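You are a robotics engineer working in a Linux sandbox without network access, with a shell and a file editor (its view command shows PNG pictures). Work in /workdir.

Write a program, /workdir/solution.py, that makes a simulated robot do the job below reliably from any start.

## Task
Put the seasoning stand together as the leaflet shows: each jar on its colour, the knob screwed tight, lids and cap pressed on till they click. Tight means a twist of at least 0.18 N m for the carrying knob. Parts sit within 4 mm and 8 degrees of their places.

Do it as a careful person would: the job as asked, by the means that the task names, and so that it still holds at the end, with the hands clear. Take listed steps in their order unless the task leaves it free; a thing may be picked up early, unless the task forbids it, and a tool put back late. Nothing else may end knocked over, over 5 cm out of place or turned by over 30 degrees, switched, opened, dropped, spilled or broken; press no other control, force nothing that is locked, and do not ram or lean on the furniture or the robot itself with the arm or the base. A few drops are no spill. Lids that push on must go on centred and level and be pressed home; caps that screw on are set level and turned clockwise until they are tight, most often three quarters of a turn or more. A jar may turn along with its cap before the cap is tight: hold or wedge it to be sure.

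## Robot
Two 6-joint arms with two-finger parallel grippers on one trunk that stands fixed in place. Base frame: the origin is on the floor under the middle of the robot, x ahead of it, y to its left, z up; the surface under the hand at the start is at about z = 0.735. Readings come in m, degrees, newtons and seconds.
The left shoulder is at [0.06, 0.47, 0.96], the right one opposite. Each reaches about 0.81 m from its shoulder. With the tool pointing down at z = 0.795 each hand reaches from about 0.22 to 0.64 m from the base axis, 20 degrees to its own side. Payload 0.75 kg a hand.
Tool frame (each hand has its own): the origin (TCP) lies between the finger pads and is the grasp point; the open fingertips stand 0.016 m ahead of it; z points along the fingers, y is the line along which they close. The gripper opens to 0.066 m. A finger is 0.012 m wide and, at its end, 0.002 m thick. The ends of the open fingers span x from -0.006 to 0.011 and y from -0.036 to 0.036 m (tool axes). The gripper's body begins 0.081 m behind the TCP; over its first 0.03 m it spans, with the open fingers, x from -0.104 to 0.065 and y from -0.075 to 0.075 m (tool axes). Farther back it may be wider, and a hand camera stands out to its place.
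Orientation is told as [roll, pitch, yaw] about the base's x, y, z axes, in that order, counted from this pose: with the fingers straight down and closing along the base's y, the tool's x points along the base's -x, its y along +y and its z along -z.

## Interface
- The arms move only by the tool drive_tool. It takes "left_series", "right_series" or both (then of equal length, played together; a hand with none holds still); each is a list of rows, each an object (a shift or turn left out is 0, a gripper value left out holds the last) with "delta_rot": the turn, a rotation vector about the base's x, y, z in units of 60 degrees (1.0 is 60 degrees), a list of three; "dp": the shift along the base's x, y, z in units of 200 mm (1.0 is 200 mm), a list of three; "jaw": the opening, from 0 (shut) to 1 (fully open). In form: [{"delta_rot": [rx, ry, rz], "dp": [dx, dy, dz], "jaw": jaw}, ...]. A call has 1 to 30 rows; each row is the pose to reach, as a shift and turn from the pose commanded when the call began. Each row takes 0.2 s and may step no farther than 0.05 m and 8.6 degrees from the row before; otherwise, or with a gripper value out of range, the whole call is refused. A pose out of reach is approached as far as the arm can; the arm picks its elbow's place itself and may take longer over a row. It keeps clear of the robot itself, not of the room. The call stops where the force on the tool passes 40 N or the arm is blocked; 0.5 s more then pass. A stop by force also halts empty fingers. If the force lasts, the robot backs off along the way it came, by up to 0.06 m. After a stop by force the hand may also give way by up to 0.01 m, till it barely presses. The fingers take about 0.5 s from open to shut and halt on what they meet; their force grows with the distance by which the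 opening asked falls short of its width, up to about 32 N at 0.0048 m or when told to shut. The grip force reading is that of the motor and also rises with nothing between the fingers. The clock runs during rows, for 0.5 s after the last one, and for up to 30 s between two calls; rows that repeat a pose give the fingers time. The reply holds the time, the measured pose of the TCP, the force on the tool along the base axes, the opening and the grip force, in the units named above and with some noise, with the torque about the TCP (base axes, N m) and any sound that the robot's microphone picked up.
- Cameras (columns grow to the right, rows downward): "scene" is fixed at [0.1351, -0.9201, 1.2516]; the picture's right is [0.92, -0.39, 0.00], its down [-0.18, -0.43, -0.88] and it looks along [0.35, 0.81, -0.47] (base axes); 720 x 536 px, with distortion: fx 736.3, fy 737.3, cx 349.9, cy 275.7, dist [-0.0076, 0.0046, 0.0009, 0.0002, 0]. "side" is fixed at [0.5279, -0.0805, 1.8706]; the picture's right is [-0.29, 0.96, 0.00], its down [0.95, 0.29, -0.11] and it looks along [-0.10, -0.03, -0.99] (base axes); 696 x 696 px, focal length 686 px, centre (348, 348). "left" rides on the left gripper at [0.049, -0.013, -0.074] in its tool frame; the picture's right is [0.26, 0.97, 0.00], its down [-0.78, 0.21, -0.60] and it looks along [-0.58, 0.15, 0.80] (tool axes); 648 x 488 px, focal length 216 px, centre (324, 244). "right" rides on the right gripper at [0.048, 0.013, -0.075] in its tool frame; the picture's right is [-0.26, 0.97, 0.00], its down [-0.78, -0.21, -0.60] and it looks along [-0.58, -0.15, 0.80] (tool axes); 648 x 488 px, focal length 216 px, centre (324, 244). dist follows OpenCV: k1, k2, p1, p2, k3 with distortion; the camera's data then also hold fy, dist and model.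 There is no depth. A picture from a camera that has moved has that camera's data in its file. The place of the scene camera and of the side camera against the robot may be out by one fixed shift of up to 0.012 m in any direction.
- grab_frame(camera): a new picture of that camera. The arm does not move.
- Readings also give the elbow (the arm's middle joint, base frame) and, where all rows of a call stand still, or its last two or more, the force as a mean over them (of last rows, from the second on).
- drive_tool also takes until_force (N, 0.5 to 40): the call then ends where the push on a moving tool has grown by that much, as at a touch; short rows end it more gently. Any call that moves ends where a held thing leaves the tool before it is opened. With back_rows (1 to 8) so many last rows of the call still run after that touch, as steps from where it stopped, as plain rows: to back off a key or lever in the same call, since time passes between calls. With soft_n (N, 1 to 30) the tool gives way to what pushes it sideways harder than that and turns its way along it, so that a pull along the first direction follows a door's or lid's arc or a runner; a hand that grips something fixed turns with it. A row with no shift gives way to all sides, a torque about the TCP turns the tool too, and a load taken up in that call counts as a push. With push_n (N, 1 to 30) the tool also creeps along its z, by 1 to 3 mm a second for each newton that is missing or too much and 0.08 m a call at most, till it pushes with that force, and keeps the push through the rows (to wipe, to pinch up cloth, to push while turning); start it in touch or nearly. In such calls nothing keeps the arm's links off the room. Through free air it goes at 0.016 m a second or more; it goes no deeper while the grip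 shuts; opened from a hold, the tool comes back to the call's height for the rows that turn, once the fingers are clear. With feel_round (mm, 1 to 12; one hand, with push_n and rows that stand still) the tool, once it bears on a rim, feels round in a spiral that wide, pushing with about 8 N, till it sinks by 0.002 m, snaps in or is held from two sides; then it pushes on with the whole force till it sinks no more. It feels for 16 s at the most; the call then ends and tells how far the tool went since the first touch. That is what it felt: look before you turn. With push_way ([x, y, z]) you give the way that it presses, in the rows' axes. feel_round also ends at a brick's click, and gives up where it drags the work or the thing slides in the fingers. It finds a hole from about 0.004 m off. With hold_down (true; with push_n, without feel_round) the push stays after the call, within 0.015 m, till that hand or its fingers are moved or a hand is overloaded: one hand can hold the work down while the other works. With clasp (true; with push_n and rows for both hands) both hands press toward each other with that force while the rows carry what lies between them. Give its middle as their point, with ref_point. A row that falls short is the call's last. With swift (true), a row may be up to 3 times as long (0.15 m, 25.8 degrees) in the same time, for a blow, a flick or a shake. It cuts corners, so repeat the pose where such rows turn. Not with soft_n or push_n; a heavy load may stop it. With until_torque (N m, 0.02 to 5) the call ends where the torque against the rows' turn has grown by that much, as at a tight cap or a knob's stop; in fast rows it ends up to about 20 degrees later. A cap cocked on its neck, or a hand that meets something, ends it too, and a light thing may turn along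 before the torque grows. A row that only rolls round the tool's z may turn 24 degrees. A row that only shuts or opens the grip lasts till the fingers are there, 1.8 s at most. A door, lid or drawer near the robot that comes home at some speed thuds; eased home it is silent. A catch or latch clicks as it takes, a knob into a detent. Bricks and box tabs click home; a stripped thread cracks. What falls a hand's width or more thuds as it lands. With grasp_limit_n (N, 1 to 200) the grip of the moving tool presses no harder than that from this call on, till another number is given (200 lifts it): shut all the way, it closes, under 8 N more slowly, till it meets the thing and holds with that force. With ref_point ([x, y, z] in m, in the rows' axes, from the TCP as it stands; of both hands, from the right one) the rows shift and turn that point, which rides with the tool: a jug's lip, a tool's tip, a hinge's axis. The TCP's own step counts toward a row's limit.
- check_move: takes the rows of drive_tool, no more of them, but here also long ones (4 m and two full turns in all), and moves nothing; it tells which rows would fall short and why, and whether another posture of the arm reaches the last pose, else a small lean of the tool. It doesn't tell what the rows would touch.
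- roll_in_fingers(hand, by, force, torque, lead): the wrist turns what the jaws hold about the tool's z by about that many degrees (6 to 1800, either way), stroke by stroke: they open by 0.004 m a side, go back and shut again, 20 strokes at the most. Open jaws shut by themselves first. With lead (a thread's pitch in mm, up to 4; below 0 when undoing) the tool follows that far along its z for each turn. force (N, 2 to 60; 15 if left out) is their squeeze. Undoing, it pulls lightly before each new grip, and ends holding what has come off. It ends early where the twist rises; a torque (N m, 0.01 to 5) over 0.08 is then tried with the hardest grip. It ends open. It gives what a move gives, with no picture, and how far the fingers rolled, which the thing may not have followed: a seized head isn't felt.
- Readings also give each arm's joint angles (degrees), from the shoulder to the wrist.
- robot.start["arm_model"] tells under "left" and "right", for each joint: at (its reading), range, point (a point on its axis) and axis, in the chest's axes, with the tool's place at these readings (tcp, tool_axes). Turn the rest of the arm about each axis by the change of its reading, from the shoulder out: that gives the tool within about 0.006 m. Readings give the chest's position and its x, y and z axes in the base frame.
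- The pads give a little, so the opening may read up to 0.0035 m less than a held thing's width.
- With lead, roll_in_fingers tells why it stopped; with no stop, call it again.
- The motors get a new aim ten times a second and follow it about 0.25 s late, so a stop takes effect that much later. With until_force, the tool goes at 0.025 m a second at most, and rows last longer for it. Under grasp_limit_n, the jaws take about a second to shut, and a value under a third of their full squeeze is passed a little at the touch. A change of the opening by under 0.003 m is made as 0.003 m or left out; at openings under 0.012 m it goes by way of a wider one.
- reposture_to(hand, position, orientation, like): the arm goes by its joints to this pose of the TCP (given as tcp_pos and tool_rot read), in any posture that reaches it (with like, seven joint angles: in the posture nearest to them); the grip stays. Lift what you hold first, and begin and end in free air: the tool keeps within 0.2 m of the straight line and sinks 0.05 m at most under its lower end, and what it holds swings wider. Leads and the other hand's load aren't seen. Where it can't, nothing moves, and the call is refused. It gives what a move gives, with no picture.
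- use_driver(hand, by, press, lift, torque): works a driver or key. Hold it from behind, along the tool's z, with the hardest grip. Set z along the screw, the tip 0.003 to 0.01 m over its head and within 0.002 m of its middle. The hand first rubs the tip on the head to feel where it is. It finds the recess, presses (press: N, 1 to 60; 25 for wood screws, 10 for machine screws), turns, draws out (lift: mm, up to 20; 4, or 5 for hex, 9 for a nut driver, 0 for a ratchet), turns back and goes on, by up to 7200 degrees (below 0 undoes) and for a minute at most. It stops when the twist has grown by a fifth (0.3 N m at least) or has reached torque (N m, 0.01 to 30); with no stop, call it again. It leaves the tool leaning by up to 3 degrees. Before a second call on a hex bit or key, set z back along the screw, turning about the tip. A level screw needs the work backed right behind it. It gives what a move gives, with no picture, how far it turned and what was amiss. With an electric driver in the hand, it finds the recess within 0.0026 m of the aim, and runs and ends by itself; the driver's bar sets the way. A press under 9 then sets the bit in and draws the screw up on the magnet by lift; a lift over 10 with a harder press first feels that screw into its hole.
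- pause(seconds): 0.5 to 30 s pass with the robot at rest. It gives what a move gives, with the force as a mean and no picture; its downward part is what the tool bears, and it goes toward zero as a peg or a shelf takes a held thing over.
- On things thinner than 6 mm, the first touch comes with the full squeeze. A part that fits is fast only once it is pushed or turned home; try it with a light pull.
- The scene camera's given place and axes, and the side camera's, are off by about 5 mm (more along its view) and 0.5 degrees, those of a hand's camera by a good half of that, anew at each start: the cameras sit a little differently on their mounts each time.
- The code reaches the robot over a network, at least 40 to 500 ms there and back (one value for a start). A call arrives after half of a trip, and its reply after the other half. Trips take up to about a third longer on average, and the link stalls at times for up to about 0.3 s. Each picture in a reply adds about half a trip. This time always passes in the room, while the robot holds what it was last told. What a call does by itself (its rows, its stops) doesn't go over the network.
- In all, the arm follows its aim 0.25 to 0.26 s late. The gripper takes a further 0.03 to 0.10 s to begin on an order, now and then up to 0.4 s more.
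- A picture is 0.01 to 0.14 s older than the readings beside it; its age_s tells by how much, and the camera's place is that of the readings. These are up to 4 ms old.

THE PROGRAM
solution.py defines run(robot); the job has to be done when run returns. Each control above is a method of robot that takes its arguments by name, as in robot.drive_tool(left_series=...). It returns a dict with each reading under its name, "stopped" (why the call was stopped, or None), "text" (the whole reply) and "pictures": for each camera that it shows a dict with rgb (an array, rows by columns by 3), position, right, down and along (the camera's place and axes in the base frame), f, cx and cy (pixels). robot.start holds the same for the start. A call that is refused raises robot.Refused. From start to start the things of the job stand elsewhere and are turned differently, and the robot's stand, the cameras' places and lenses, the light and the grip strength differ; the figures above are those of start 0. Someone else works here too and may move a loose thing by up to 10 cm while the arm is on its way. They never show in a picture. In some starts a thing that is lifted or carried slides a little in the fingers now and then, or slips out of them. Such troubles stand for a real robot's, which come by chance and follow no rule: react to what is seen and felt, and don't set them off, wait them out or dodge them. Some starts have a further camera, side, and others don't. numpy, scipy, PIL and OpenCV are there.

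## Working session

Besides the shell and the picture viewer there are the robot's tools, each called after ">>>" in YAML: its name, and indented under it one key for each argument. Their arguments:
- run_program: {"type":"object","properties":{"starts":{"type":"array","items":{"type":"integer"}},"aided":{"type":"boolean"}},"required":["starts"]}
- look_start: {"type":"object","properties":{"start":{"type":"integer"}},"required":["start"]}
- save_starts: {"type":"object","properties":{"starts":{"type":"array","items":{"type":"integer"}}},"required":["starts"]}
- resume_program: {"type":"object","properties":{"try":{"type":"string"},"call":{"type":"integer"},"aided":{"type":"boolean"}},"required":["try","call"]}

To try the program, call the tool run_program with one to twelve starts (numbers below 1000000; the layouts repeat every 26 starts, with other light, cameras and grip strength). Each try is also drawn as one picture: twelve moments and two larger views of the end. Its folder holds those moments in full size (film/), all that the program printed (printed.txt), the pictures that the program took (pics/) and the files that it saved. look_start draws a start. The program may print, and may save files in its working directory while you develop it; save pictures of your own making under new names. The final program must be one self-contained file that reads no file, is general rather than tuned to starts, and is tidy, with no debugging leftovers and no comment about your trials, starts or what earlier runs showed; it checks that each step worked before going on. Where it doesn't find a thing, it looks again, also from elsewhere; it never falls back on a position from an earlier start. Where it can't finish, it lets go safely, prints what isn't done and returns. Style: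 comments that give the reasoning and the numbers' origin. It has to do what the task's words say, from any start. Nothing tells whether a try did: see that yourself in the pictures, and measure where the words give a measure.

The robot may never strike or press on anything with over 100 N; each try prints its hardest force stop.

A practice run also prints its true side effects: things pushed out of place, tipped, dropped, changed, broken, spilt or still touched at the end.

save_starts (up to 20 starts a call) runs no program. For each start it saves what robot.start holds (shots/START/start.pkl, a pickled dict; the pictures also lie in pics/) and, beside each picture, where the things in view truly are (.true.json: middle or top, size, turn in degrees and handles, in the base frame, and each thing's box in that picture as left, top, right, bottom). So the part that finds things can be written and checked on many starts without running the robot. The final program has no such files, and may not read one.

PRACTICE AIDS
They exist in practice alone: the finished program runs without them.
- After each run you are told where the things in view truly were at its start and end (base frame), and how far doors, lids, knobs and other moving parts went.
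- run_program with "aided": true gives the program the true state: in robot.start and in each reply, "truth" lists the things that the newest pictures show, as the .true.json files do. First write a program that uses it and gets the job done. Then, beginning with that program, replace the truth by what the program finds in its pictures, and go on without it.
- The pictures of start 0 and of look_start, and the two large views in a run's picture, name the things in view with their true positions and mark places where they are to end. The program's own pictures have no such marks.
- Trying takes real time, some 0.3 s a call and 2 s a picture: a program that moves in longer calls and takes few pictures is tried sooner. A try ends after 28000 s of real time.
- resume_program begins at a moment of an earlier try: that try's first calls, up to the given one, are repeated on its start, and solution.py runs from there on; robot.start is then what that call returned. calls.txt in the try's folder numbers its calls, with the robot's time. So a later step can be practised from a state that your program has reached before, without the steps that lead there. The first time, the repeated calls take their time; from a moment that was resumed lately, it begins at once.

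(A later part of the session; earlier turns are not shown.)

```bash
cd /workdir && cat src/c_see.py src/d_arm.py
```

```text
# ---------------------------------------------------------------- fitting edges

class View:
    """A picture, with the pose of its camera (columns: right, down, along) as far as it is known."""

    def __init__(self, picture):
        rgb = np.ascontiguousarray(picture["rgb"])
        self.f, self.centre = picture["f"], np.array([picture["cx"], picture["cy"]]) - 0.5
        if "dist" in picture:
            lens, plain = (np.array([[self.f, 0, self.centre[0]], [0, fy, self.centre[1]], [0, 0, 1]])
                           for fy in (picture["fy"], self.f))
            rgb = cv2.undistort(rgb, lens, np.array(picture["dist"], float), None, plain)
        axes = np.array([picture["right"], picture["down"], picture["along"]], float).T
        self.pose = frame(Rotation.from_matrix(axes).as_matrix(), picture["position"])
        self.rgb, self.size = rgb, np.array(rgb.shape[1::-1])
        self.smooth = cv2.GaussianBlur(rgb.astype(np.float32), (0, 0), 0.6)
        self.fingers = []

    @property
    def eye(self):
        return self.pose[:3, 3]

    def covers(self):
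        """The fingers in front of a hand's camera."""
        return [(hull, self.pose @ pose) for hull, pose in self.fingers]

    def project(self, points):
        local = (points - self.eye) @ self.pose[:3, :3]
        return self.f * local[..., :2] / np.maximum(local[..., 2:], 1e-4) + self.centre

    def rays(self, pixels):
        flat = (np.asarray(pixels, float) - self.centre) / self.f
        return np.concatenate([flat, np.ones_like(flat[..., :1])], -1) @ self.pose[:3, :3].T

    def on_plane(self, pixels, height):
        rays = self.rays(pixels)
        return self.eye + rays * (height - self.eye[2]) / np.minimum(rays[..., 2:], -1e-6)

    def inside(self, pixels, margin=3):
        return np.all((pixels > margin) & (pixels < self.size - 1 - margin), axis=-1)

    def pick(self, image, pixels):
        """The image's value at the nearest pixels."""
        x, y = np.moveaxis((pixels + 0.5).clip(0, self.size - 1).astype(int), -1, 0)
        return image[y, x]

    @cached_property
    def edge_map(self):
        """For each pixel and each of 8 directions: how near an edge runs that way, less what is usual round there."""
        gx, gy = (cv2.Sobel(self.smooth, cv2.CV_32F, *order, scale=1 / 8) for order in ((1, 0), (0, 1)))
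        xx, xy, yy = (gx * gx).sum(2), (gx * gy).sum(2), (gy * gy).sum(2)
        across = np.arctan2(2 * xy, xx - yy) / 2
        strength = 1 - np.exp(-(xx + yy) / (0.07 * (cv2.blur(self.smooth.mean(2), (5, 5)) + 25)) ** 2)
        maps = [cv2.dilate(strength * np.sin(across - k * np.pi / 8) ** 8, np.ones((3, 3))) for k in range(8)]
        return np.dstack([cv2.GaussianBlur(m, (0, 0), 0.8) - 0.6 * cv2.GaussianBlur(m, (0, 0), 6) for m in maps])

    @cached_property
    def past_fingers(self):
        """Which pixels show the room and not the camera's own fingers."""
        pixels = np.moveaxis(np.mgrid[2:self.size[1]:4, 2:self.size[0]:4][::-1], 0, -1)
        behind = hidden(self.eye + self.rays(pixels).reshape(-1, 3), self.eye, self.covers(), 1.5 * MM)
        return cv2.resize(np.uint8(~behind).reshape(pixels.shape[:2]), tuple(self.size), interpolation=cv2.INTER_NEAREST) > 0

    def shows(self, pixels):
        return self.inside(pixels) & self.pick(self.past_fingers, pixels)

    def sample(self, image, pixels):
        pixels = pixels.astype(np.float32)
        return cv2.remap(image, pixels[..., 0], pixels[..., 1], cv2.INTER_LINEAR, borderMode=cv2.BORDER_REPLICATE)


def hidden(points, eye, solids, skin):
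    """Which points lie behind one of the solids, a list of (shape, pose), each grown by skin."""
    out = np.zeros(len(points), bool)
    for shape, pose in solids:
        back = inverse(pose)
        out |= shape.blocks(apply(back, points), apply(back, eye), skin)
    return out


def visible_edges(view, solids, covers, spacing=3.0, most=700):
    """Points and unit tangents on the edges of solids that the camera sees past the covers."""
    rows = []
    for shape, pose in solids:
        local = shape.edges(apply(inverse(pose), view.eye))
        rows.append(np.c_[apply(pose, local[:, :3]), local[:, 3:] @ pose[:3, :3].T])
    rows = np.vstack(rows)
    pixels = view.project(rows[:, :3])
    keep = view.inside(pixels)
    rows, pixels = rows[keep], pixels[keep]
    run = np.cumsum(np.linalg.norm(view.project(rows[:, :3] + rows[:, 3:]) - pixels, axis=1))
    if len(rows):
        rows = rows[np.diff(np.floor(run / max(spacing, run[-1] / (2 * most))), prepend=-1) > 0]
    rows = rows[~hidden(rows[:, :3], view.eye, solids, -0.3 * MM)]
    rows = rows[~hidden(rows[:, :3], view.eye, covers, 1.0 * MM)]
    return rows[:, :3], unit(rows[:, 3:])


class Profiles:
    """How strongly the picture shows an edge at each offset across each expected edge point."""
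    STEP = 0.5

    def __init__(self, view, points, tangents, pivot, reach):
        self.pixels = view.project(points)
        along = unit(view.project(points + 1e-4 * tangents) - self.pixels)
        self.normals = along[:, ::-1] * [1, -1]
        local = (points - view.eye) @ view.pose[:3, :3]
        pull = np.c_[self.normals, -(self.normals * local[:, :2]).sum(1) / local[:, 2]] * view.f / local[:, 2:]
        pull = pull @ view.pose[:3, :3].T
        self.rates = np.c_[pull, np.cross(points - pivot, pull)]  # pixels across the edge per unit of motion
        self.offsets = np.arange(-reach - 2, reach + 2.1, self.STEP)
        grid = self.pixels[:, None] + self.offsets[:, None] * self.normals[:, None]
        colour = sum(view.sample(view.smooth, grid + k * along[:, None]) for k in (-1.2, 0, 1.2)) / 3
        slope = ndimage.gaussian_filter1d(colour, 1.4, axis=1, order=1) / self.STEP
        # Contrast is judged against the local brightness, so that edges count alike in light and shade.
        # Its peak is found without that division, which would pull it to the darker side.
        self.size = np.linalg.norm(slope, axis=2)
        level = ndimage.uniform_filter1d(colour.mean(2), 9, axis=1) + 25
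        self.strength = 1 - np.exp(-(self.size / level / 0.055) ** 2)
        middle = self.size[:, 1:-1]
        self.peaks = np.pad((middle >= self.size[:, :-2]) & (middle > self.size[:, 2:]), ((0, 0), (1, 1)))
        bend = np.minimum(self.size[:, :-2] - 2 * middle + self.size[:, 2:], -1e-9)
        fine = np.pad(((self.size[:, :-2] - self.size[:, 2:]) / (2 * bend)).clip(-1, 1), ((0, 0), (1, 1)))
        self.places = self.offsets + fine * self.STEP

    def table(self, blur):
        """Closeness to a strong edge for every offset."""
        ticks = self.peaks * self.strength
        width = int(3 * blur / self.STEP)
        fall = -0.5 * (np.arange(-width, width + 1) * self.STEP / blur) ** 2
        return np.exp(ndimage.grey_dilation(np.log(ticks + 1e-3), structure=fall[None], mode="constant", cval=-7))

    def search(self, mean, cov, scatter, rng, tries=600):
        """The motion that lays most points on edges: random tries, narrowed round the best ones."""
        weight = np.linalg.inv(cov + 1e-14 * np.eye(6))
        base = np.arange(len(self.rates))[:, None] * len(self.offsets)
        best = np.zeros((1, 6))
        for _ in range(7):
            sigma = np.sqrt(np.median(np.einsum("ij,jk,ik->i", self.rates, scatter, self.rates)))
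            table = self.table(np.clip(0.35 * sigma, 0.8, 4)).ravel()
            steps = best[rng.integers(len(best), size=tries)]
            steps = np.vstack([best, steps + rng.multivariate_normal(np.zeros(6), scatter, tries, method="eigh")])
            index = ((self.rates @ steps.T - self.offsets[0]) / self.STEP + 0.5).astype(int)
            score = table[base + index.clip(0, len(self.offsets) - 1)].sum(0)
            score -= 0.004 * len(base) * np.einsum("ij,jk,ik->i", steps - mean, weight, steps - mean)
            best = steps[np.argsort(-score)[:12]]
            scatter = 0.3 * scatter + 0.15 * np.cov(best.T)
            if sigma < 0.8:
                break
        return best[0]

    def solve(self, step, mean, cov):
        """Robust least squares on the nearest edges; gives the motion, the edges' weight and pull, and matches."""
        weight = np.linalg.inv(cov + 1e-14 * np.eye(6))
        rows = np.arange(len(self.rates))
        for width in (1.6, 1.2, 0.9, 0.7, 0.7, 0.7):
            miss = self.places - (self.rates @ step)[:, None]
            liking = self.peaks * self.strength * np.exp(-0.5 * (miss / (1.4 * width)) ** 2)
            pick = liking.argmax(1)
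            match = liking[rows, pick]
            # Neighbouring points share their errors, so each counts as if it were good to 1 px only.
            normal, pull = (self.rates.T * match) @ self.rates, self.rates.T @ (match * self.places[rows, pick])
            step = np.linalg.solve(normal + weight, pull + weight @ mean)
        return step, normal, pull - normal @ mean, match


# A fit: the motion, what the edges alone say of it (as a weight and a weighted value), the share of
# the edge points that found an edge, and their number.
Fit = namedtuple("Fit", "motion weight pull share count")


def fit(view, solids, covers, cov, pivot, rng):
    """The rigid motion (about pivot, with prior cov) that lays the solids' edges on the picture's."""
    motion, wide = np.eye(4), cov
    for lap in range(5):
        points, tangents = visible_edges(view, [(s, motion @ p) for s, p in solids], covers)
        if len(points) < 8:
            return Fit(np.eye(4), np.zeros((6, 6)), np.zeros(6), 0.0, 0)
        here = apply(motion, pivot)
        mean = np.r_[pivot - here, -turn_of(motion[:3, :3])]
        rates = Profiles(view, points, tangents, here, 0).rates
        sigma = np.sqrt(np.percentile(np.einsum("ij,jk,ik->i", rates, wide, rates), 80))
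        profiles = Profiles(view, points, tangents, here, np.clip(3 * sigma, 3, 45).round())
        step = profiles.search(mean, cov, wide, rng) if sigma > 1 else np.zeros(6)
        step, weight, pull, match = profiles.solve(step, mean, cov)
        motion, wide = nudge(step, here) @ motion, wide / 16
        if sigma < 1 and np.abs(rates @ step).mean() < 1:
            break
    return Fit(motion, weight, pull, match.mean(), len(match))


# ---------------------------------------------------------------- the arms
# Link lengths follow from robot.start["arm_model"]. Joint angles are counted alike for both arms:
# the tool's axes are Rz(q1) Ry(q2 + q3) Rz(q4) Ry(q5) Rz(q6).

SHOULDERS = {"left": np.array([0.06, 0.47, 0.96]), "right": np.array([0.06, -0.47, 0.96])}
UPPER_ARM, CRANK, FOREARM, HAND = 0.30594, np.arctan2(0.06, 0.3), 0.3, 0.1997
# Inside the joints' ranges, short of the straight elbow and the straight wrist, where small
# shifts of the tool take large turns of the joints.
LOWEST = np.array([-150, -95, 20, -82, 7, -162]) * DEG
HIGHEST = np.array([150, 69, 148, 82, 121, 162]) * DEG
# A joint that sticks breaks away only for a step of this size; sliding, it lands about this far off.
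LEAST_STEP = np.array([0.18, 0.12, 0.2, 0.1, 0.1, 0.15]) * DEG
LANDING = np.array([0.09, 0.15, 0.2, 0.0, 0.0, 0.0]) * DEG
GIVE = 1 / np.array([120, 245, 280, 57, 100, 15])  # how far each joint yields, in rad per N m
FINGERS_DOWN = np.diag([-1.0, 1, -1])
FULLY_OPEN = 0.066


def links(side, q):
    """The tool's pose, and a point on each joint's axis and its direction; q may be a stack."""
    waist = rot_z(q[..., 0])
    fore = waist @ rot_y(q[..., 1] + q[..., 2])
    rolled = fore @ rot_z(q[..., 3])
    tool = rolled @ rot_y(q[..., 4]) @ rot_z(q[..., 5])
    elbow = SHOULDERS[side] + UPPER_ARM * (waist @ rot_y(q[..., 1] + CRANK))[..., 2]
    wrist, shoulder = elbow + FOREARM * fore[..., 2], SHOULDERS[side] + 0 * elbow
    return (frame(tool, wrist + HAND * tool[..., 2]), np.stack([shoulder, shoulder, elbow, wrist, wrist, wrist], -2),
            np.stack([waist[..., 2], waist[..., 1], waist[..., 1], fore[..., 2], rolled[..., 1], tool[..., 2]], -2))


def forward(side, q):
    return links(side, q)[0]


def jacobian(side, q):
    tool, points, axes = links(side, q)
    return np.c_[np.cross(axes, tool[:3, 3] - points), axes].T


def backward(side, poses):
    """The joint angles (elbow up) for a pose or a stack of them; the elbow is straight where it is too far."""
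    way = poses[..., :3, 3] - HAND * poses[..., :3, 2] - SHOULDERS[side]
    cosine = (((way ** 2).sum(-1) - UPPER_ARM ** 2 - FOREARM ** 2) / (2 * UPPER_ARM * FOREARM)).clip(-1, 1)
    bend, waist = np.arccos(cosine), np.arctan2(way[..., 1], way[..., 0])
    lean = (np.arctan2(np.hypot(way[..., 0], way[..., 1]), way[..., 2])
            - np.arctan2(FOREARM * np.sin(bend), UPPER_ARM + FOREARM * cosine))
    m = np.swapaxes(rot_z(waist) @ rot_y(lean + bend), -1, -2) @ poses[..., :3, :3]
    return np.stack([waist, lean - CRANK, bend + CRANK, np.arctan2(m[..., 1, 2], m[..., 0, 2]),
                     np.arccos(m[..., 2, 2].clip(-1, 1)), np.arctan2(m[..., 2, 1], -m[..., 2, 0])], -1)


def leeway(q):
    """How far the joint nearest to its limit is from it."""
    return np.minimum(q - LOWEST, HIGHEST - q).min(-1)


def off_trunk(side, q):
    """How far the hand stays from the trunk's top front edge, which the robot won't let it touch."""
    balls = np.vstack([BODY, [(0, y, z, 22) for y in (-40, 40) for z in (-15, -55)]]) * MM
    beyond = apply(forward(side, q), balls[:, :3])[..., ::2] - [0.175, 0.825]
    return (np.linalg.norm(beyond.clip(0), axis=-1) + beyond.max(-1).clip(None, 0) - balls[:, 3]).min(-1)


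def pointing(position, bearing, tilt, roll=0.0):
    """A tool pose with the fingers tilted from straight down toward a bearing."""
    return frame(rot_z(bearing) @ rot_y(np.pi - tilt) @ rot_z(roll), position)


class Drive:
    """The pose that an arm is commanded to, and how far its joints stay behind that (a Kalman filter).

    Rows count from the commanded pose, which the readings don't tell. So that is estimated too, along
    with the load, each joint's sag per metre of lever, a remainder, and its friction as a multiple of the usual.
    """
    POSE, LOAD, REST = slice(0, 6), 6, np.arange(13, 19)

    def __init__(self, side, q):
        self.side = side
        self.state = np.r_[np.zeros(7), np.array([0, 2.5, 1.5, 0.3, 0.8, 0]) * DEG, np.zeros(6), np.ones(6)]
        self.cov = np.diag(np.r_[np.zeros(7), [0.7 * DEG] * 6, [0.15 * DEG] * 6, [0.2] * 6] ** 2)
        self.restart(q)

    def slack(self, q):
        """How far friction makes a sliding joint trail its aim as a rule; at the shoulder it grows with the reach."""
        reach = np.linalg.norm((forward(self.side, q)[:3, 3] - SHOULDERS[self.side])[:2])
        return np.array([0.26, 0.1 + 1.4 * reach, 0.38, 0.05, 0.07, 0.19]) * DEG

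    def rates(self, q, ways):
        lever = jacobian(self.side, q)[2]
        return np.c_[np.zeros((6, 6)), GIVE * lever, np.diag(lever), np.eye(6), np.diag(ways * self.slack(q))]

    def lead(self, q, ways=0):
        """How far ahead to aim joints that slide these ways (+1, -1, or 0 to stay)."""
        return self.rates(q, ways) @ self.state

    def by_pose(self, q):
        """How the joints turn for a shift along the base's axes and a turn about the tool's."""
        axes = np.eye(6)
        axes[3:, 3:] = forward(self.side, q)[:3, :3]
        return np.linalg.solve(jacobian(self.side, q), axes)

    def restart(self, q):
        """After a stop the robot holds on where it is, with an aim anywhere within the joints' play."""
        self.pose = forward(self.side, q + self.lead(q))
        root = np.linalg.inv(self.by_pose(q)) * np.array([0.5, 0.8, 0.6, 1.2, 0.8, 1.2]) * DEG
        self.cov[self.POSE], self.cov[:, self.POSE] = 0, 0
        self.cov[self.POSE, self.POSE] = root @ root.T

    def weigh(self, newtons):
        self.cov[self.LOAD], self.cov[:, self.LOAD] = 0, 0
        self.state[self.LOAD], self.cov[self.LOAD, self.LOAD] = newtons, newtons ** 2

    def learn(self, q, moved, ways):
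        """Take in where the joints landed in free air. One that stuck has more friction than it was given."""
        slid = np.abs(moved) > 0.07 * DEG
        ways = np.where(slid & ((ways == 0) | (np.abs(moved).max() < 2 * DEG)), np.sign(moved), ways)
        self.cov[self.REST, self.REST] += (0.005 * np.linalg.norm(moved) + 0.02 * DEG) ** 2
        rates = self.rates(q, ways)
        surprise = backward(self.side, self.pose) - q + 0.15 * DEG * ways * ~slid * (LANDING > 0) - rates @ self.state
        rates[:, self.POSE] = -self.by_pose(q)
        link = self.cov @ rates.T
        scatter = rates @ link + np.diag((0.2 * DEG + (ways == 0) * self.slack(q)) ** 2)
        if surprise @ np.linalg.solve(scatter, surprise) > 50:  # something is in the way
            self.cov[self.POSE, self.POSE] += spread(1 * MM, 0.3 * DEG)
            return
        gain = link @ np.linalg.inv(scatter)
        step = gain @ surprise
        self.cov = self.cov - gain @ link.T
        self.cov = (self.cov + self.cov.T) / 2
        self.pose = frame(self.pose[:3, :3] @ turn(step[3:6]), self.pose[:3, 3] + step[:3])
        self.state[6:] += step[6:]


class Arm:
    """One arm: its readings, its aim, and how its true pose differs from the readings."""
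    # The errors: joint offsets, joint gains, sag of three joints, a part that changes with the
    # posture, the shoulder's shift and turn, and the tool's shift.
    DOUBT = np.r_[[3.5 * DEG] * 6, [0.012] * 6, [0.7 * DEG] * 3, [0.25 * DEG] * 6, [4 * MM] * 3, [0.4 * DEG] * 3,
                  [2 * MM] * 3]
    LOCAL = slice(15, 21)

    def __init__(self, robot, side):
        self.robot, self.side = robot, side
        self.errors, self.clicks = np.zeros(len(self.DOUBT)), 0
        self.read(robot.start)
        self.drive, self.opening, self.held, self.looked_from = Drive(side, self.q), FULLY_OPEN, None, self.q

    def read(self, reply):
        side = self.side
        rot = Rotation.from_euler("xyz", reply[side + "_tool_rot"], degrees=True).as_matrix() @ FINGERS_DOWN
        q = np.array(reply[side + "_joint angles"])[[0, 1, 3, 4, 5, 6]] * DEG
        self.q = q * [-1, 1, 1, -1, 1, -1] if side == "left" else q
        self.refine(frame(rot, reply[side + "_tcp_pos"]), 0.06 * DEG)
        self.width, self.force = reply[side + "_gripper_width"], np.array(reply[side + "_wrist_force"])
        self.reply = reply
        self.clicks += any(sound in str(reply.get("heard")) for sound in ("snap", "click"))

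    def refine(self, pose, turn_doubt):
        """Joint readings are good to 0.05 degrees only; the tool's pose, good to 0.15 mm, sharpens them."""
        rates = jacobian(self.side, self.q) * 0.05 * DEG
        gain = rates.T @ np.linalg.inv(rates @ rates.T + spread(0.15 * MM, turn_doubt))
        self.q = self.q + 0.05 * DEG * gain @ difference(pose, forward(self.side, self.q))

    @staticmethod
    def joint_terms(q):
        """How each of the first 21 errors turns each joint."""
        terms, joints = np.zeros(q.shape + (21,)), np.arange(6)
        terms[..., joints, joints] = terms[..., joints, joints + 15] = 1
        terms[..., joints, joints + 6] = q - [0, 0.4, 1, 0, 1.2, 0]
        terms[..., [1, 2, 4], [12, 13, 14]] = np.sin(np.cumsum(q[..., [1, 2, 4]], -1) + [CRANK, 0, 0])
        return terms

    def true_pose(self, q=None):
        q = self.q if q is None else q
        return (nudge(self.errors[21:27], SHOULDERS[self.side])
                @ forward(self.side, q + self.joint_terms(q) @ self.errors[:21]) @ shift(*self.errors[27:]))

    def true_rates(self, pivot):
        """How each error shifts and turns the tool, told about a pivot."""
        terms, pose = self.joint_terms(self.q), self.true_pose()
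        by_joints = jacobian(self.side, self.q + terms @ self.errors[:21]) @ terms
        return np.c_[carry(pose[:3, 3], pivot) @ by_joints, carry(SHOULDERS[self.side], pivot),
                     np.vstack([pose[:3, :3], np.zeros((3, 3))])]

    def joints_for(self, poses):
        """The readings at which the tool truly has a pose, or each of a stack of poses."""
        q = backward(self.side, inverse(nudge(self.errors[21:27], SHOULDERS[self.side])) @ poses
                     @ shift(*-self.errors[27:]))
        read = q
        for _ in range(3):
            read = q - self.joint_terms(read) @ self.errors[:21]
        return read

    def send(self, aims, **options):
        """Send the motors through a list of poses. Gives why the robot stopped, or None."""
        poses = [self.drive.pose]
        for aim in aims:  # a row may be 50 mm and 8.6 degrees long
            start, step = poses[-1], difference(aim, poses[-1])
            count = int(max(np.linalg.norm(step[:3]) / (48 * MM), np.linalg.norm(step[3:]) / (8.3 * DEG))) + 1
            poses += [nudge(step * k / count, start[:3, 3]) @ start for k in range(1, count + 1)]
        for first in range(0, len(poses) - 1, 30):
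            part = poses[first + 1:first + 31]
            steps = [difference(pose, poses[first]) for pose in part]
            rows = [{"dp": (step[:3] / 0.2).tolist(), "delta_rot": (step[3:] / (60 * DEG)).tolist(),
                     "jaw": float(self.opening / FULLY_OPEN)} for step in steps]
            self.read(self.robot.drive_tool(**{self.side + "_series": rows}, **options))
            self.drive.pose = part[-1]
            if self.reply["stopped"] or "out of reach" in self.reply["text"]:
                self.drive.restart(self.q)
                return self.reply["stopped"] or "out of reach"
        return None

    def follow(self, path, touching=False, **options):
        """Take the joints through a list of postures, each aimed ahead by its sag and, if it is to move, its friction."""
        was, turned_at, ways, aims = self.q, self.q, np.zeros(6), []
        for q in path:
            gone = q - turned_at
            fresh = (np.abs(gone) > 0.6 * LEAST_STEP) | (gone * ways > 0)
            ways, turned_at = np.where(fresh, np.sign(gone), ways), np.where(fresh, q, turned_at)
            aims.append(turned_at + self.drive.lead(q, ways))
        stopped = self.send(forward(self.side, np.array(aims)), **options)
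        if not stopped and not touching:
            self.drive.learn(self.q, self.q - was, ways)
        return stopped

    def yielding(self, q, point, force):
        """How far past a posture the joints have to aim to bring a force to bear at a point of the tool frame.

        Simply aiming the tool deeper would push sideways too, for the arm is much softer in some directions.
        """
        tool = forward(self.side, q)
        return GIVE * ((carry(tool[:3, 3], apply(tool, point)) @ jacobian(self.side, q))[:3].T @ force)

    def push(self, q, point, force, rows=3):
        past = self.yielding(q, point, force)
        aim = q + self.drive.lead(q, np.tanh(past / (0.2 * DEG))) + past
        return self.send(forward(self.side, np.linspace(backward(self.side, self.drive.pose), aim, rows + 1)[1:]))

    def grip(self, opening, **options):
        self.opening = float(np.clip(opening, 0, FULLY_OPEN))
        return self.send([self.drive.pose] * 2, **options)
```

```bash
cd /workdir && cat src/e_world.py src/f_plan.py
```

```text
# ---------------------------------------------------------------- what the robot knows

class Thing:
    """A part. Its pose is told in the base frame, or in the tool frame while a hand holds it."""

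    def __init__(self, name, kind, slot):
        self.name, self.kind, self.slot = name, kind, slot
        self.place, self.holder, self.mouths = None, None, ()
        self.fast, self.alarms = False, 0  # clicked home or screwed tight; how often it seemed to have been moved

    @property
    def pose(self):
        return self.holder.true_pose() @ self.place if self.holder else self.place

    @property
    def middle(self):
        return apply(self.pose, self.kind.middle)

    def seen(self):
        pose = self.pose
        return [(shape, pose) for shape in self.kind.seen]


class World:
    """One Kalman filter over both arms' errors and every part's pose, fed by the hand cameras.

    A part's error is a shift of its middle and a turn, along its own axes.
    """

    def __init__(self, robot):
        self.robot, self.rng = robot, np.random.default_rng(0)
        self.arms = [Arm(robot, side) for side in ("left", "right")]
        self.left, self.right = self.arms
        size = len(Arm.DOUBT)
        self.left.slot, self.right.slot = np.arange(size), np.arange(size) + size
        self.cov, self.things = np.diag(np.tile(Arm.DOUBT ** 2, 2)), []
        self.bench, self.base, self.plate = self.add("bench", BENCH), self.add("base", BASE), self.add("plate", PLATE)
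        self.stand = [self.base]  # what has been put together so far
        for arm in self.arms:
            self.seat_camera(arm, View(robot.start["pictures"][arm.side]))

    def add(self, name, kind):
        self.things.append(Thing(name, kind, np.arange(6) + len(self.cov)))
        self.cov = np.pad(self.cov, (0, 6))
        return self.things[-1]

    def other(self, arm):
        return self.left if arm is self.right else self.right

    def known(self):
        return [thing for thing in self.things if thing.place is not None]

    def seat_camera(self, arm, view):
        """The camera sits a few mm off its given place on the hand; the fingers in its picture tell where."""
        view.pose = arm.given_mount = inverse(forward(arm.side, arm.q)) @ view.pose
        fingers = [(finger_edges(arm.width), np.eye(4))]
        for shifts in (3.5 * MM, 1 * MM):
            found = fit(view, fingers, [], spread(shifts, 0.2 * DEG), view.eye, self.rng)
            view.pose = inverse(found.motion) @ view.pose
        arm.mount = view.pose

    def tie(self, thing, rates):
        """Let a part's error be this mix of all errors, told about its middle along the base's axes."""
        rows = np.kron(np.eye(2), thing.pose[:3, :3]).T @ rates
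        self.cov[thing.slot] = rows @ self.cov
        self.cov[:, thing.slot] = self.cov @ rows.T

    def put(self, thing, pose, cov, on=None):
        """Start afresh with a pose, known against the bench or another part to within cov."""
        thing.holder, thing.place = None, pose
        self.tie(thing, self.rates(on or self.bench, thing.middle))
        self.doubt(thing, cov)

    def hand_over(self, thing, pose, arm):
        """From now on a part rides with an arm."""
        rates = self.rates(thing, thing.middle)
        rates[:, arm.slot] -= arm.true_rates(thing.middle)
        thing.holder, thing.place = arm, inverse(arm.true_pose()) @ pose
        self.tie(thing, rates)

    def doubt(self, thing, cov):
        axes = np.kron(np.eye(2), thing.pose[:3, :3])
        self.cov[np.ix_(thing.slot, thing.slot)] += axes.T @ cov @ axes

    def jostle(self, amount, angle=None):
        """The base lies loose on the mat: a touch may have slid or turned it, with all that is on it."""
        common = np.zeros((len(self.cov), 6))
        for thing in self.stand:
            common[thing.slot] = np.linalg.inv(self.rates(thing, self.base.middle)[:, thing.slot])
        self.cov += common @ spread([amount, amount, 0], [0, 0, angle or amount / 0.1]) @ common.T

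    def loosen(self, thing, amount):
        """Allow for a part having moved by about so much, in the ways that it can."""
        if thing.holder:  # it swings most easily about the line along which the fingers close
            tool = thing.holder.true_pose()
            rates = carry(apply(tool, GRIP_POINT), thing.middle)
            cov = spread([amount, amount / 3, amount], np.array([1, 3, 1]) * DEG * amount / MM, tool[:3, :3])
            self.doubt(thing, rates @ cov @ rates.T)
        elif thing is self.base:
            self.jostle(amount)
        elif thing is self.plate:
            self.doubt(thing, spread(np.array([1, 1, 0.3]) * amount, np.array([0.1, 0.1, 0.5]) * DEG * amount / MM))
        else:
            self.doubt(thing, spread(amount, 1.3 * DEG * amount / MM))

    def rates(self, thing, pivot):
        """How the errors shift and turn a part about a pivot."""
        rates = np.zeros((6, len(self.cov)))
        rates[:, thing.slot] = carry(thing.middle, pivot) @ np.kron(np.eye(2), thing.pose[:3, :3])
        if thing.holder:
            rates[:, thing.holder.slot] = thing.holder.true_rates(pivot)
        return rates

    def update(self, rates, weight, pull):
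        """Take in a measurement of rates @ errors, given as its weight and its weighted value."""
        link = self.cov @ rates.T
        damp = np.linalg.inv(np.eye(len(weight)) + weight @ rates @ link)
        step = link @ damp @ pull
        self.cov = self.cov - link @ damp @ weight @ link.T
        self.cov = (self.cov + self.cov.T) / 2
        for arm in self.arms:
            arm.errors = arm.errors + step[arm.slot]
        for thing in self.known():
            thing.place = thing.place @ nudge(step[thing.slot], thing.kind.middle)

    def age(self, arm):
        """The part of the joints' errors that goes with the posture fades as the arm moves on."""
        kept = np.exp(-0.5 * (np.linalg.norm(arm.q - arm.looked_from) / (20 * DEG)) ** 2) * 0.99
        local = arm.slot[Arm.LOCAL]
        self.cov[local] *= kept
        self.cov[:, local] *= kept
        self.cov[local, local] += (1 - kept ** 2) * Arm.DOUBT[Arm.LOCAL] ** 2
        arm.errors[Arm.LOCAL] *= kept
        arm.looked_from = arm.q

    def picture(self, arm):
        view = View(self.robot.grab_frame(camera=arm.side)["pictures"][arm.side])
        arm.refine(view.pose @ inverse(arm.given_mount), 0.02 * DEG)
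        self.age(arm)
        view.arm, view.pose = arm, arm.true_pose() @ arm.mount
        view.fingers = [(hull, inverse(arm.mount)) for hull in finger_hulls(arm.width)]
        return view

    def covers(self, view, thing):
        """The camera's own fingers and the other parts, as far as they may stand in front of a part."""
        found = view.covers()
        way = thing.middle - view.eye
        for other in self.known():
            to = other.middle - view.eye
            aside = np.linalg.norm(to - way * np.clip(to @ way / (way @ way), 0, 1))
            if other is not thing and aside < other.kind.reach + thing.kind.reach:
                found += other.seen()
        return found

    def against(self, view, thing, pivot):
        """How the errors move a part against a camera."""
        rates = self.rates(thing, pivot)
        rates[:, view.arm.slot] -= view.arm.true_rates(pivot)
        return rates

    def accept(self, view, found, rates, floor):
        """Take in a fit; however many edges it rests on, it counts as no surer than floor."""
        soften = np.linalg.inv(np.eye(6) + found.weight @ floor)
        self.update(rates, soften @ found.weight, soften @ found.pull)
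        view.pose = view.arm.true_pose() @ view.arm.mount

    def measure(self, view, thing, bold=True):
        """Fit a part's edges in a picture and, if half of them are there, take the fit in.

        It may have slid, been pushed or been moved. So wider fits are tried too, and win if they are clearly better.
        """
        pivot = view.eye if thing is self.bench else thing.middle
        rates, covers = self.against(view, thing, pivot), self.covers(view, thing)
        floor = spread(0.15 * MM, 0.08 * DEG if thing.kind in (BENCH, BASE, PLATE) else 0.3 * DEG)
        before, options = self.cov, []
        for amount, price in ((0, 0), (2 * MM, 0.06), (6 * MM, 0.13)):
            self.cov = before.copy()
            self.loosen(thing, amount)
            found = fit(view, thing.seen(), covers, 1.5 * rates @ self.cov @ rates.T + floor, pivot, self.rng)
            options.append((found.share - price, amount, found, self.cov))
            if not bold or found.count < 25 or max(options)[0] > 0.8 - 2 * price:
                break
        worth, amount, found, cov = max(options)
        self.cov = cov if worth >= 0.5 else before
        if worth >= 0.5:
            self.accept(view, found, rates, floor)
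        return found._replace(share=worth)

    def find_camera(self, view, marks):
        """A camera that may be degrees off would lock on to wrong edges of a single thing: fit all the marks as one."""
        rates, floor = self.against(view, self.bench, view.eye), spread(2 * MM, 0.4 * DEG)
        cov = 1.5 * rates @ self.cov @ rates.T
        if np.trace(cov[3:, 3:]) < (1.5 * DEG) ** 2:
            return True
        solids = [solid for thing in marks for solid in thing.seen()]
        found = max((fit(view, solids, view.covers(), cov + floor, view.eye, self.rng) for _ in range(8)),
                    key=lambda found: found.share)
        if found.share > 0.65:
            self.accept(view, found, rates, floor)
        return found.share > 0.65

    def look(self, arm, *things):
        """Take a picture, place the camera by the big flat things, and measure these parts. Gives the picture."""
        view = self.picture(arm)
        marks = [thing for thing in (self.base, self.plate, self.bench) if not thing.holder]
        view.placed = self.find_camera(view, marks)
        view.fits = {thing: self.measure(view, thing, thing in things)
                     for thing in dict.fromkeys([*(marks if view.placed else ()), *things])}
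        return view


# ---------------------------------------------------------------- keeping clear and choosing grips

FAR = 30 * MM  # clearances are told up to this
OVER_ALL = MAT_TOP + 100 * MM  # higher than any loose part, wherever someone may have put it


def distance_to(kind, pose, points):
    """How far points are from a part."""
    local, found = apply(inverse(pose), points), np.full(len(points), 1.0)
    for shape, (low, high) in zip(kind.solid, kind.boxes):
        near = np.flatnonzero(((local > low - 2 * FAR) & (local < high + 2 * FAR)).all(1))
        if len(near):
            found[near] = np.minimum(found[near], shape.distance(local[near]))
    return found


def clearance(world, poses, balls, skip=()):
    """For each of a stack of poses, how far the balls that ride with it stay from the table and the parts."""
    points = apply(poses, balls[:, :3])
    flat = points.reshape(-1, 3)
    found = flat[:, 2] - TABLE_TOP
    low, high = flat.min(0) - 2 * FAR, flat.max(0) + 2 * FAR
    for thing in world.known():
        middle = thing.middle
        if thing not in skip and np.linalg.norm(middle - middle.clip(low, high)) < thing.kind.reach:
            found = np.minimum(found, distance_to(thing.kind, thing.pose, flat))
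    return np.minimum((found.reshape(points.shape[:-1]) - balls[:, 3]).min(-1), FAR)


def load_balls(thing, place):
    points = apply(place, thing.kind.skin)
    return np.c_[points, np.zeros(len(points))]


def timed(side, corners, pace=30 * MM):
    """Rows along straight stretches between postures, starting and ending gently."""
    fine = np.vstack([np.linspace(a, b, 25)[:-1] for a, b in zip(corners, corners[1:])] + [corners[-1]])
    poses = forward(side, fine)
    turns = Rotation.from_matrix(poses[1:, :3, :3] @ np.swapaxes(poses[:-1, :3, :3], 1, 2)).magnitude()
    # A row may turn by 8.6 degrees; 6.5 leaves room for the lead that friction takes.
    steps = np.maximum(np.linalg.norm(np.diff(poses[:, :3, 3], axis=0), axis=1) / pace, turns / (6.5 * DEG))
    run = np.r_[0, np.cumsum(steps + 1e-9)]
    count = int(np.ceil(run[-1] + 1.2))
    speeds = np.minimum(np.minimum(np.arange(count), np.arange(count)[::-1]) * 0.6 + 0.4, 1)
    marks = np.cumsum(speeds) / speeds.sum() * run[-1]
    return np.array([np.interp(marks, run, joint) for joint in fine.T]).T


def raised(arm, q, height):
    """A posture swung up about the shoulder till the tool is at that height; it never runs out of reach."""
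    q = q.copy()
    for _ in range(3):
        position = arm.true_pose(q)[:3, 3]
        swung = max(height - position[2], 0) / np.linalg.norm((position - SHOULDERS[arm.side])[:2])
        q[1] -= swung
        q[4] = min(q[4] + swung * np.cos(q[3]), HIGHEST[4])
    return q


def route(world, arm, goal):
    """The corners of the lowest way to a posture that keeps the hand and its load clear of everything."""
    balls = hand_balls(max(arm.width, arm.opening))
    if arm.held:
        balls = np.vstack([balls, load_balls(arm.held, arm.held.place)])
    ends = arm.true_pose(np.array([arm.q, goal]))
    tight, options, lowest = clearance(world, ends, balls, [arm.held]), [], ends[:, 2, 3].min()
    if np.linalg.norm(ends[0, :2, 3] - ends[1, :2, 3]) > 60 * MM:
        lowest = max(lowest, OVER_ALL + (ends[:, None, 2, 3] - apply(ends, balls[:, :3])[..., 2] + balls[:, 3]).max())
    for rise in np.array([0, 15, 40, 70, 100, 140, 180]) * MM:
        corners = [arm.q, *(raised(arm, q, lowest + rise) for q in (arm.q, goal)), goal]
        path = timed(arm.side, corners, 12 * MM)
        poses = arm.true_pose(path)
        # The arm trails its aim by up to 15 mm on the way; near the ends it is slow and may come nearer.
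        wanted = np.minimum(20 * MM, (tight + 0.25 * np.linalg.norm(poses[:, None, :3, 3] - ends[:, :3, 3], axis=2)).min(1))
        short = (wanted - np.minimum(clearance(world, poses, balls, [arm.held]), off_trunk(arm.side, path) + 5 * MM)).max()
        if short < 1.5 * MM:
            return corners
        options.append((short, rise, corners))
    return min(options, key=lambda option: option[:2])[2]


def travel(world, arm, pose):
    """Go to a true pose through free air."""
    return arm.follow(timed(arm.side, route(world, arm, arm.joints_for(pose))))


def glide(arm, *corners, pace=8 * MM, **options):
    """Go through true poses in straight lines."""
    poses = [arm.true_pose()]
    for corner in corners:
        start, step = poses[-1], difference(corner, poses[-1])
        count = int(max(np.linalg.norm(step[:3]) / pace, np.linalg.norm(step[3:]) / (4 * DEG))) + 1
        poses += [nudge(step * k / count, start[:3, 3]) @ start for k in range(1, count + 1)]
    return arm.follow(arm.joints_for(np.array(poses[1:])), **options)


def miss_at(arm, pose, point):
    """How a point of the tool frame, and the tool's axes, are off from where a true pose would have them."""
    now = arm.true_pose()
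    return np.r_[apply(pose, point) - apply(now, point), difference(pose, now)[3:]]


def inch(arm, pose, point, within, pace=6 * MM, **options):
    """One small move that brings a point of the tool frame to its place, as near as friction lets it.

    The three big joints move in jumps, so they stay put where the wrist can make up for them.
    """
    scale, now = np.r_[np.ones(3) * within, [1.0 * DEG] * 3], arm.true_pose()
    miss = miss_at(arm, pose, point) / scale
    rates = carry(now[:3, 3], apply(now, point)) @ jacobian(arm.side, arm.q) / scale[:, None]
    choices = []
    for used in itertools.product((0, 1), repeat=3):
        free = np.r_[used, 1, 1, 1]
        step = np.linalg.lstsq(rates * free, miss, rcond=1e-6)[0] * free
        if (np.abs(step) >= LEAST_STEP * free)[:3].all():
            choices.append((((miss - rates @ step) ** 2).sum() + ((rates * LANDING * free) ** 2).sum(), used, step))
    step = min(choices)[2]
    count = int(max(np.linalg.norm(miss[:3] * scale[:3]) / pace, np.abs(step).max() / (3 * DEG))) + 1
    return arm.follow([arm.q + step * k / count for k in range(1, count + 1)], **options)


def settle(arm, pose, point=GRIP_POINT, within=1.2 * MM, tries=6, **options):
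    """Creep up on a pose till a point of the tool frame is within so much (x, y, z) of its place."""
    for left in range(tries, -1, -1):
        miss = miss_at(arm, pose, point)
        if (np.abs(miss[:3]) < within).all() and np.linalg.norm(miss[3:]) < 1.6 * DEG:
            return True
        if not left or inch(arm, pose, point, within, **options):
            return False
```

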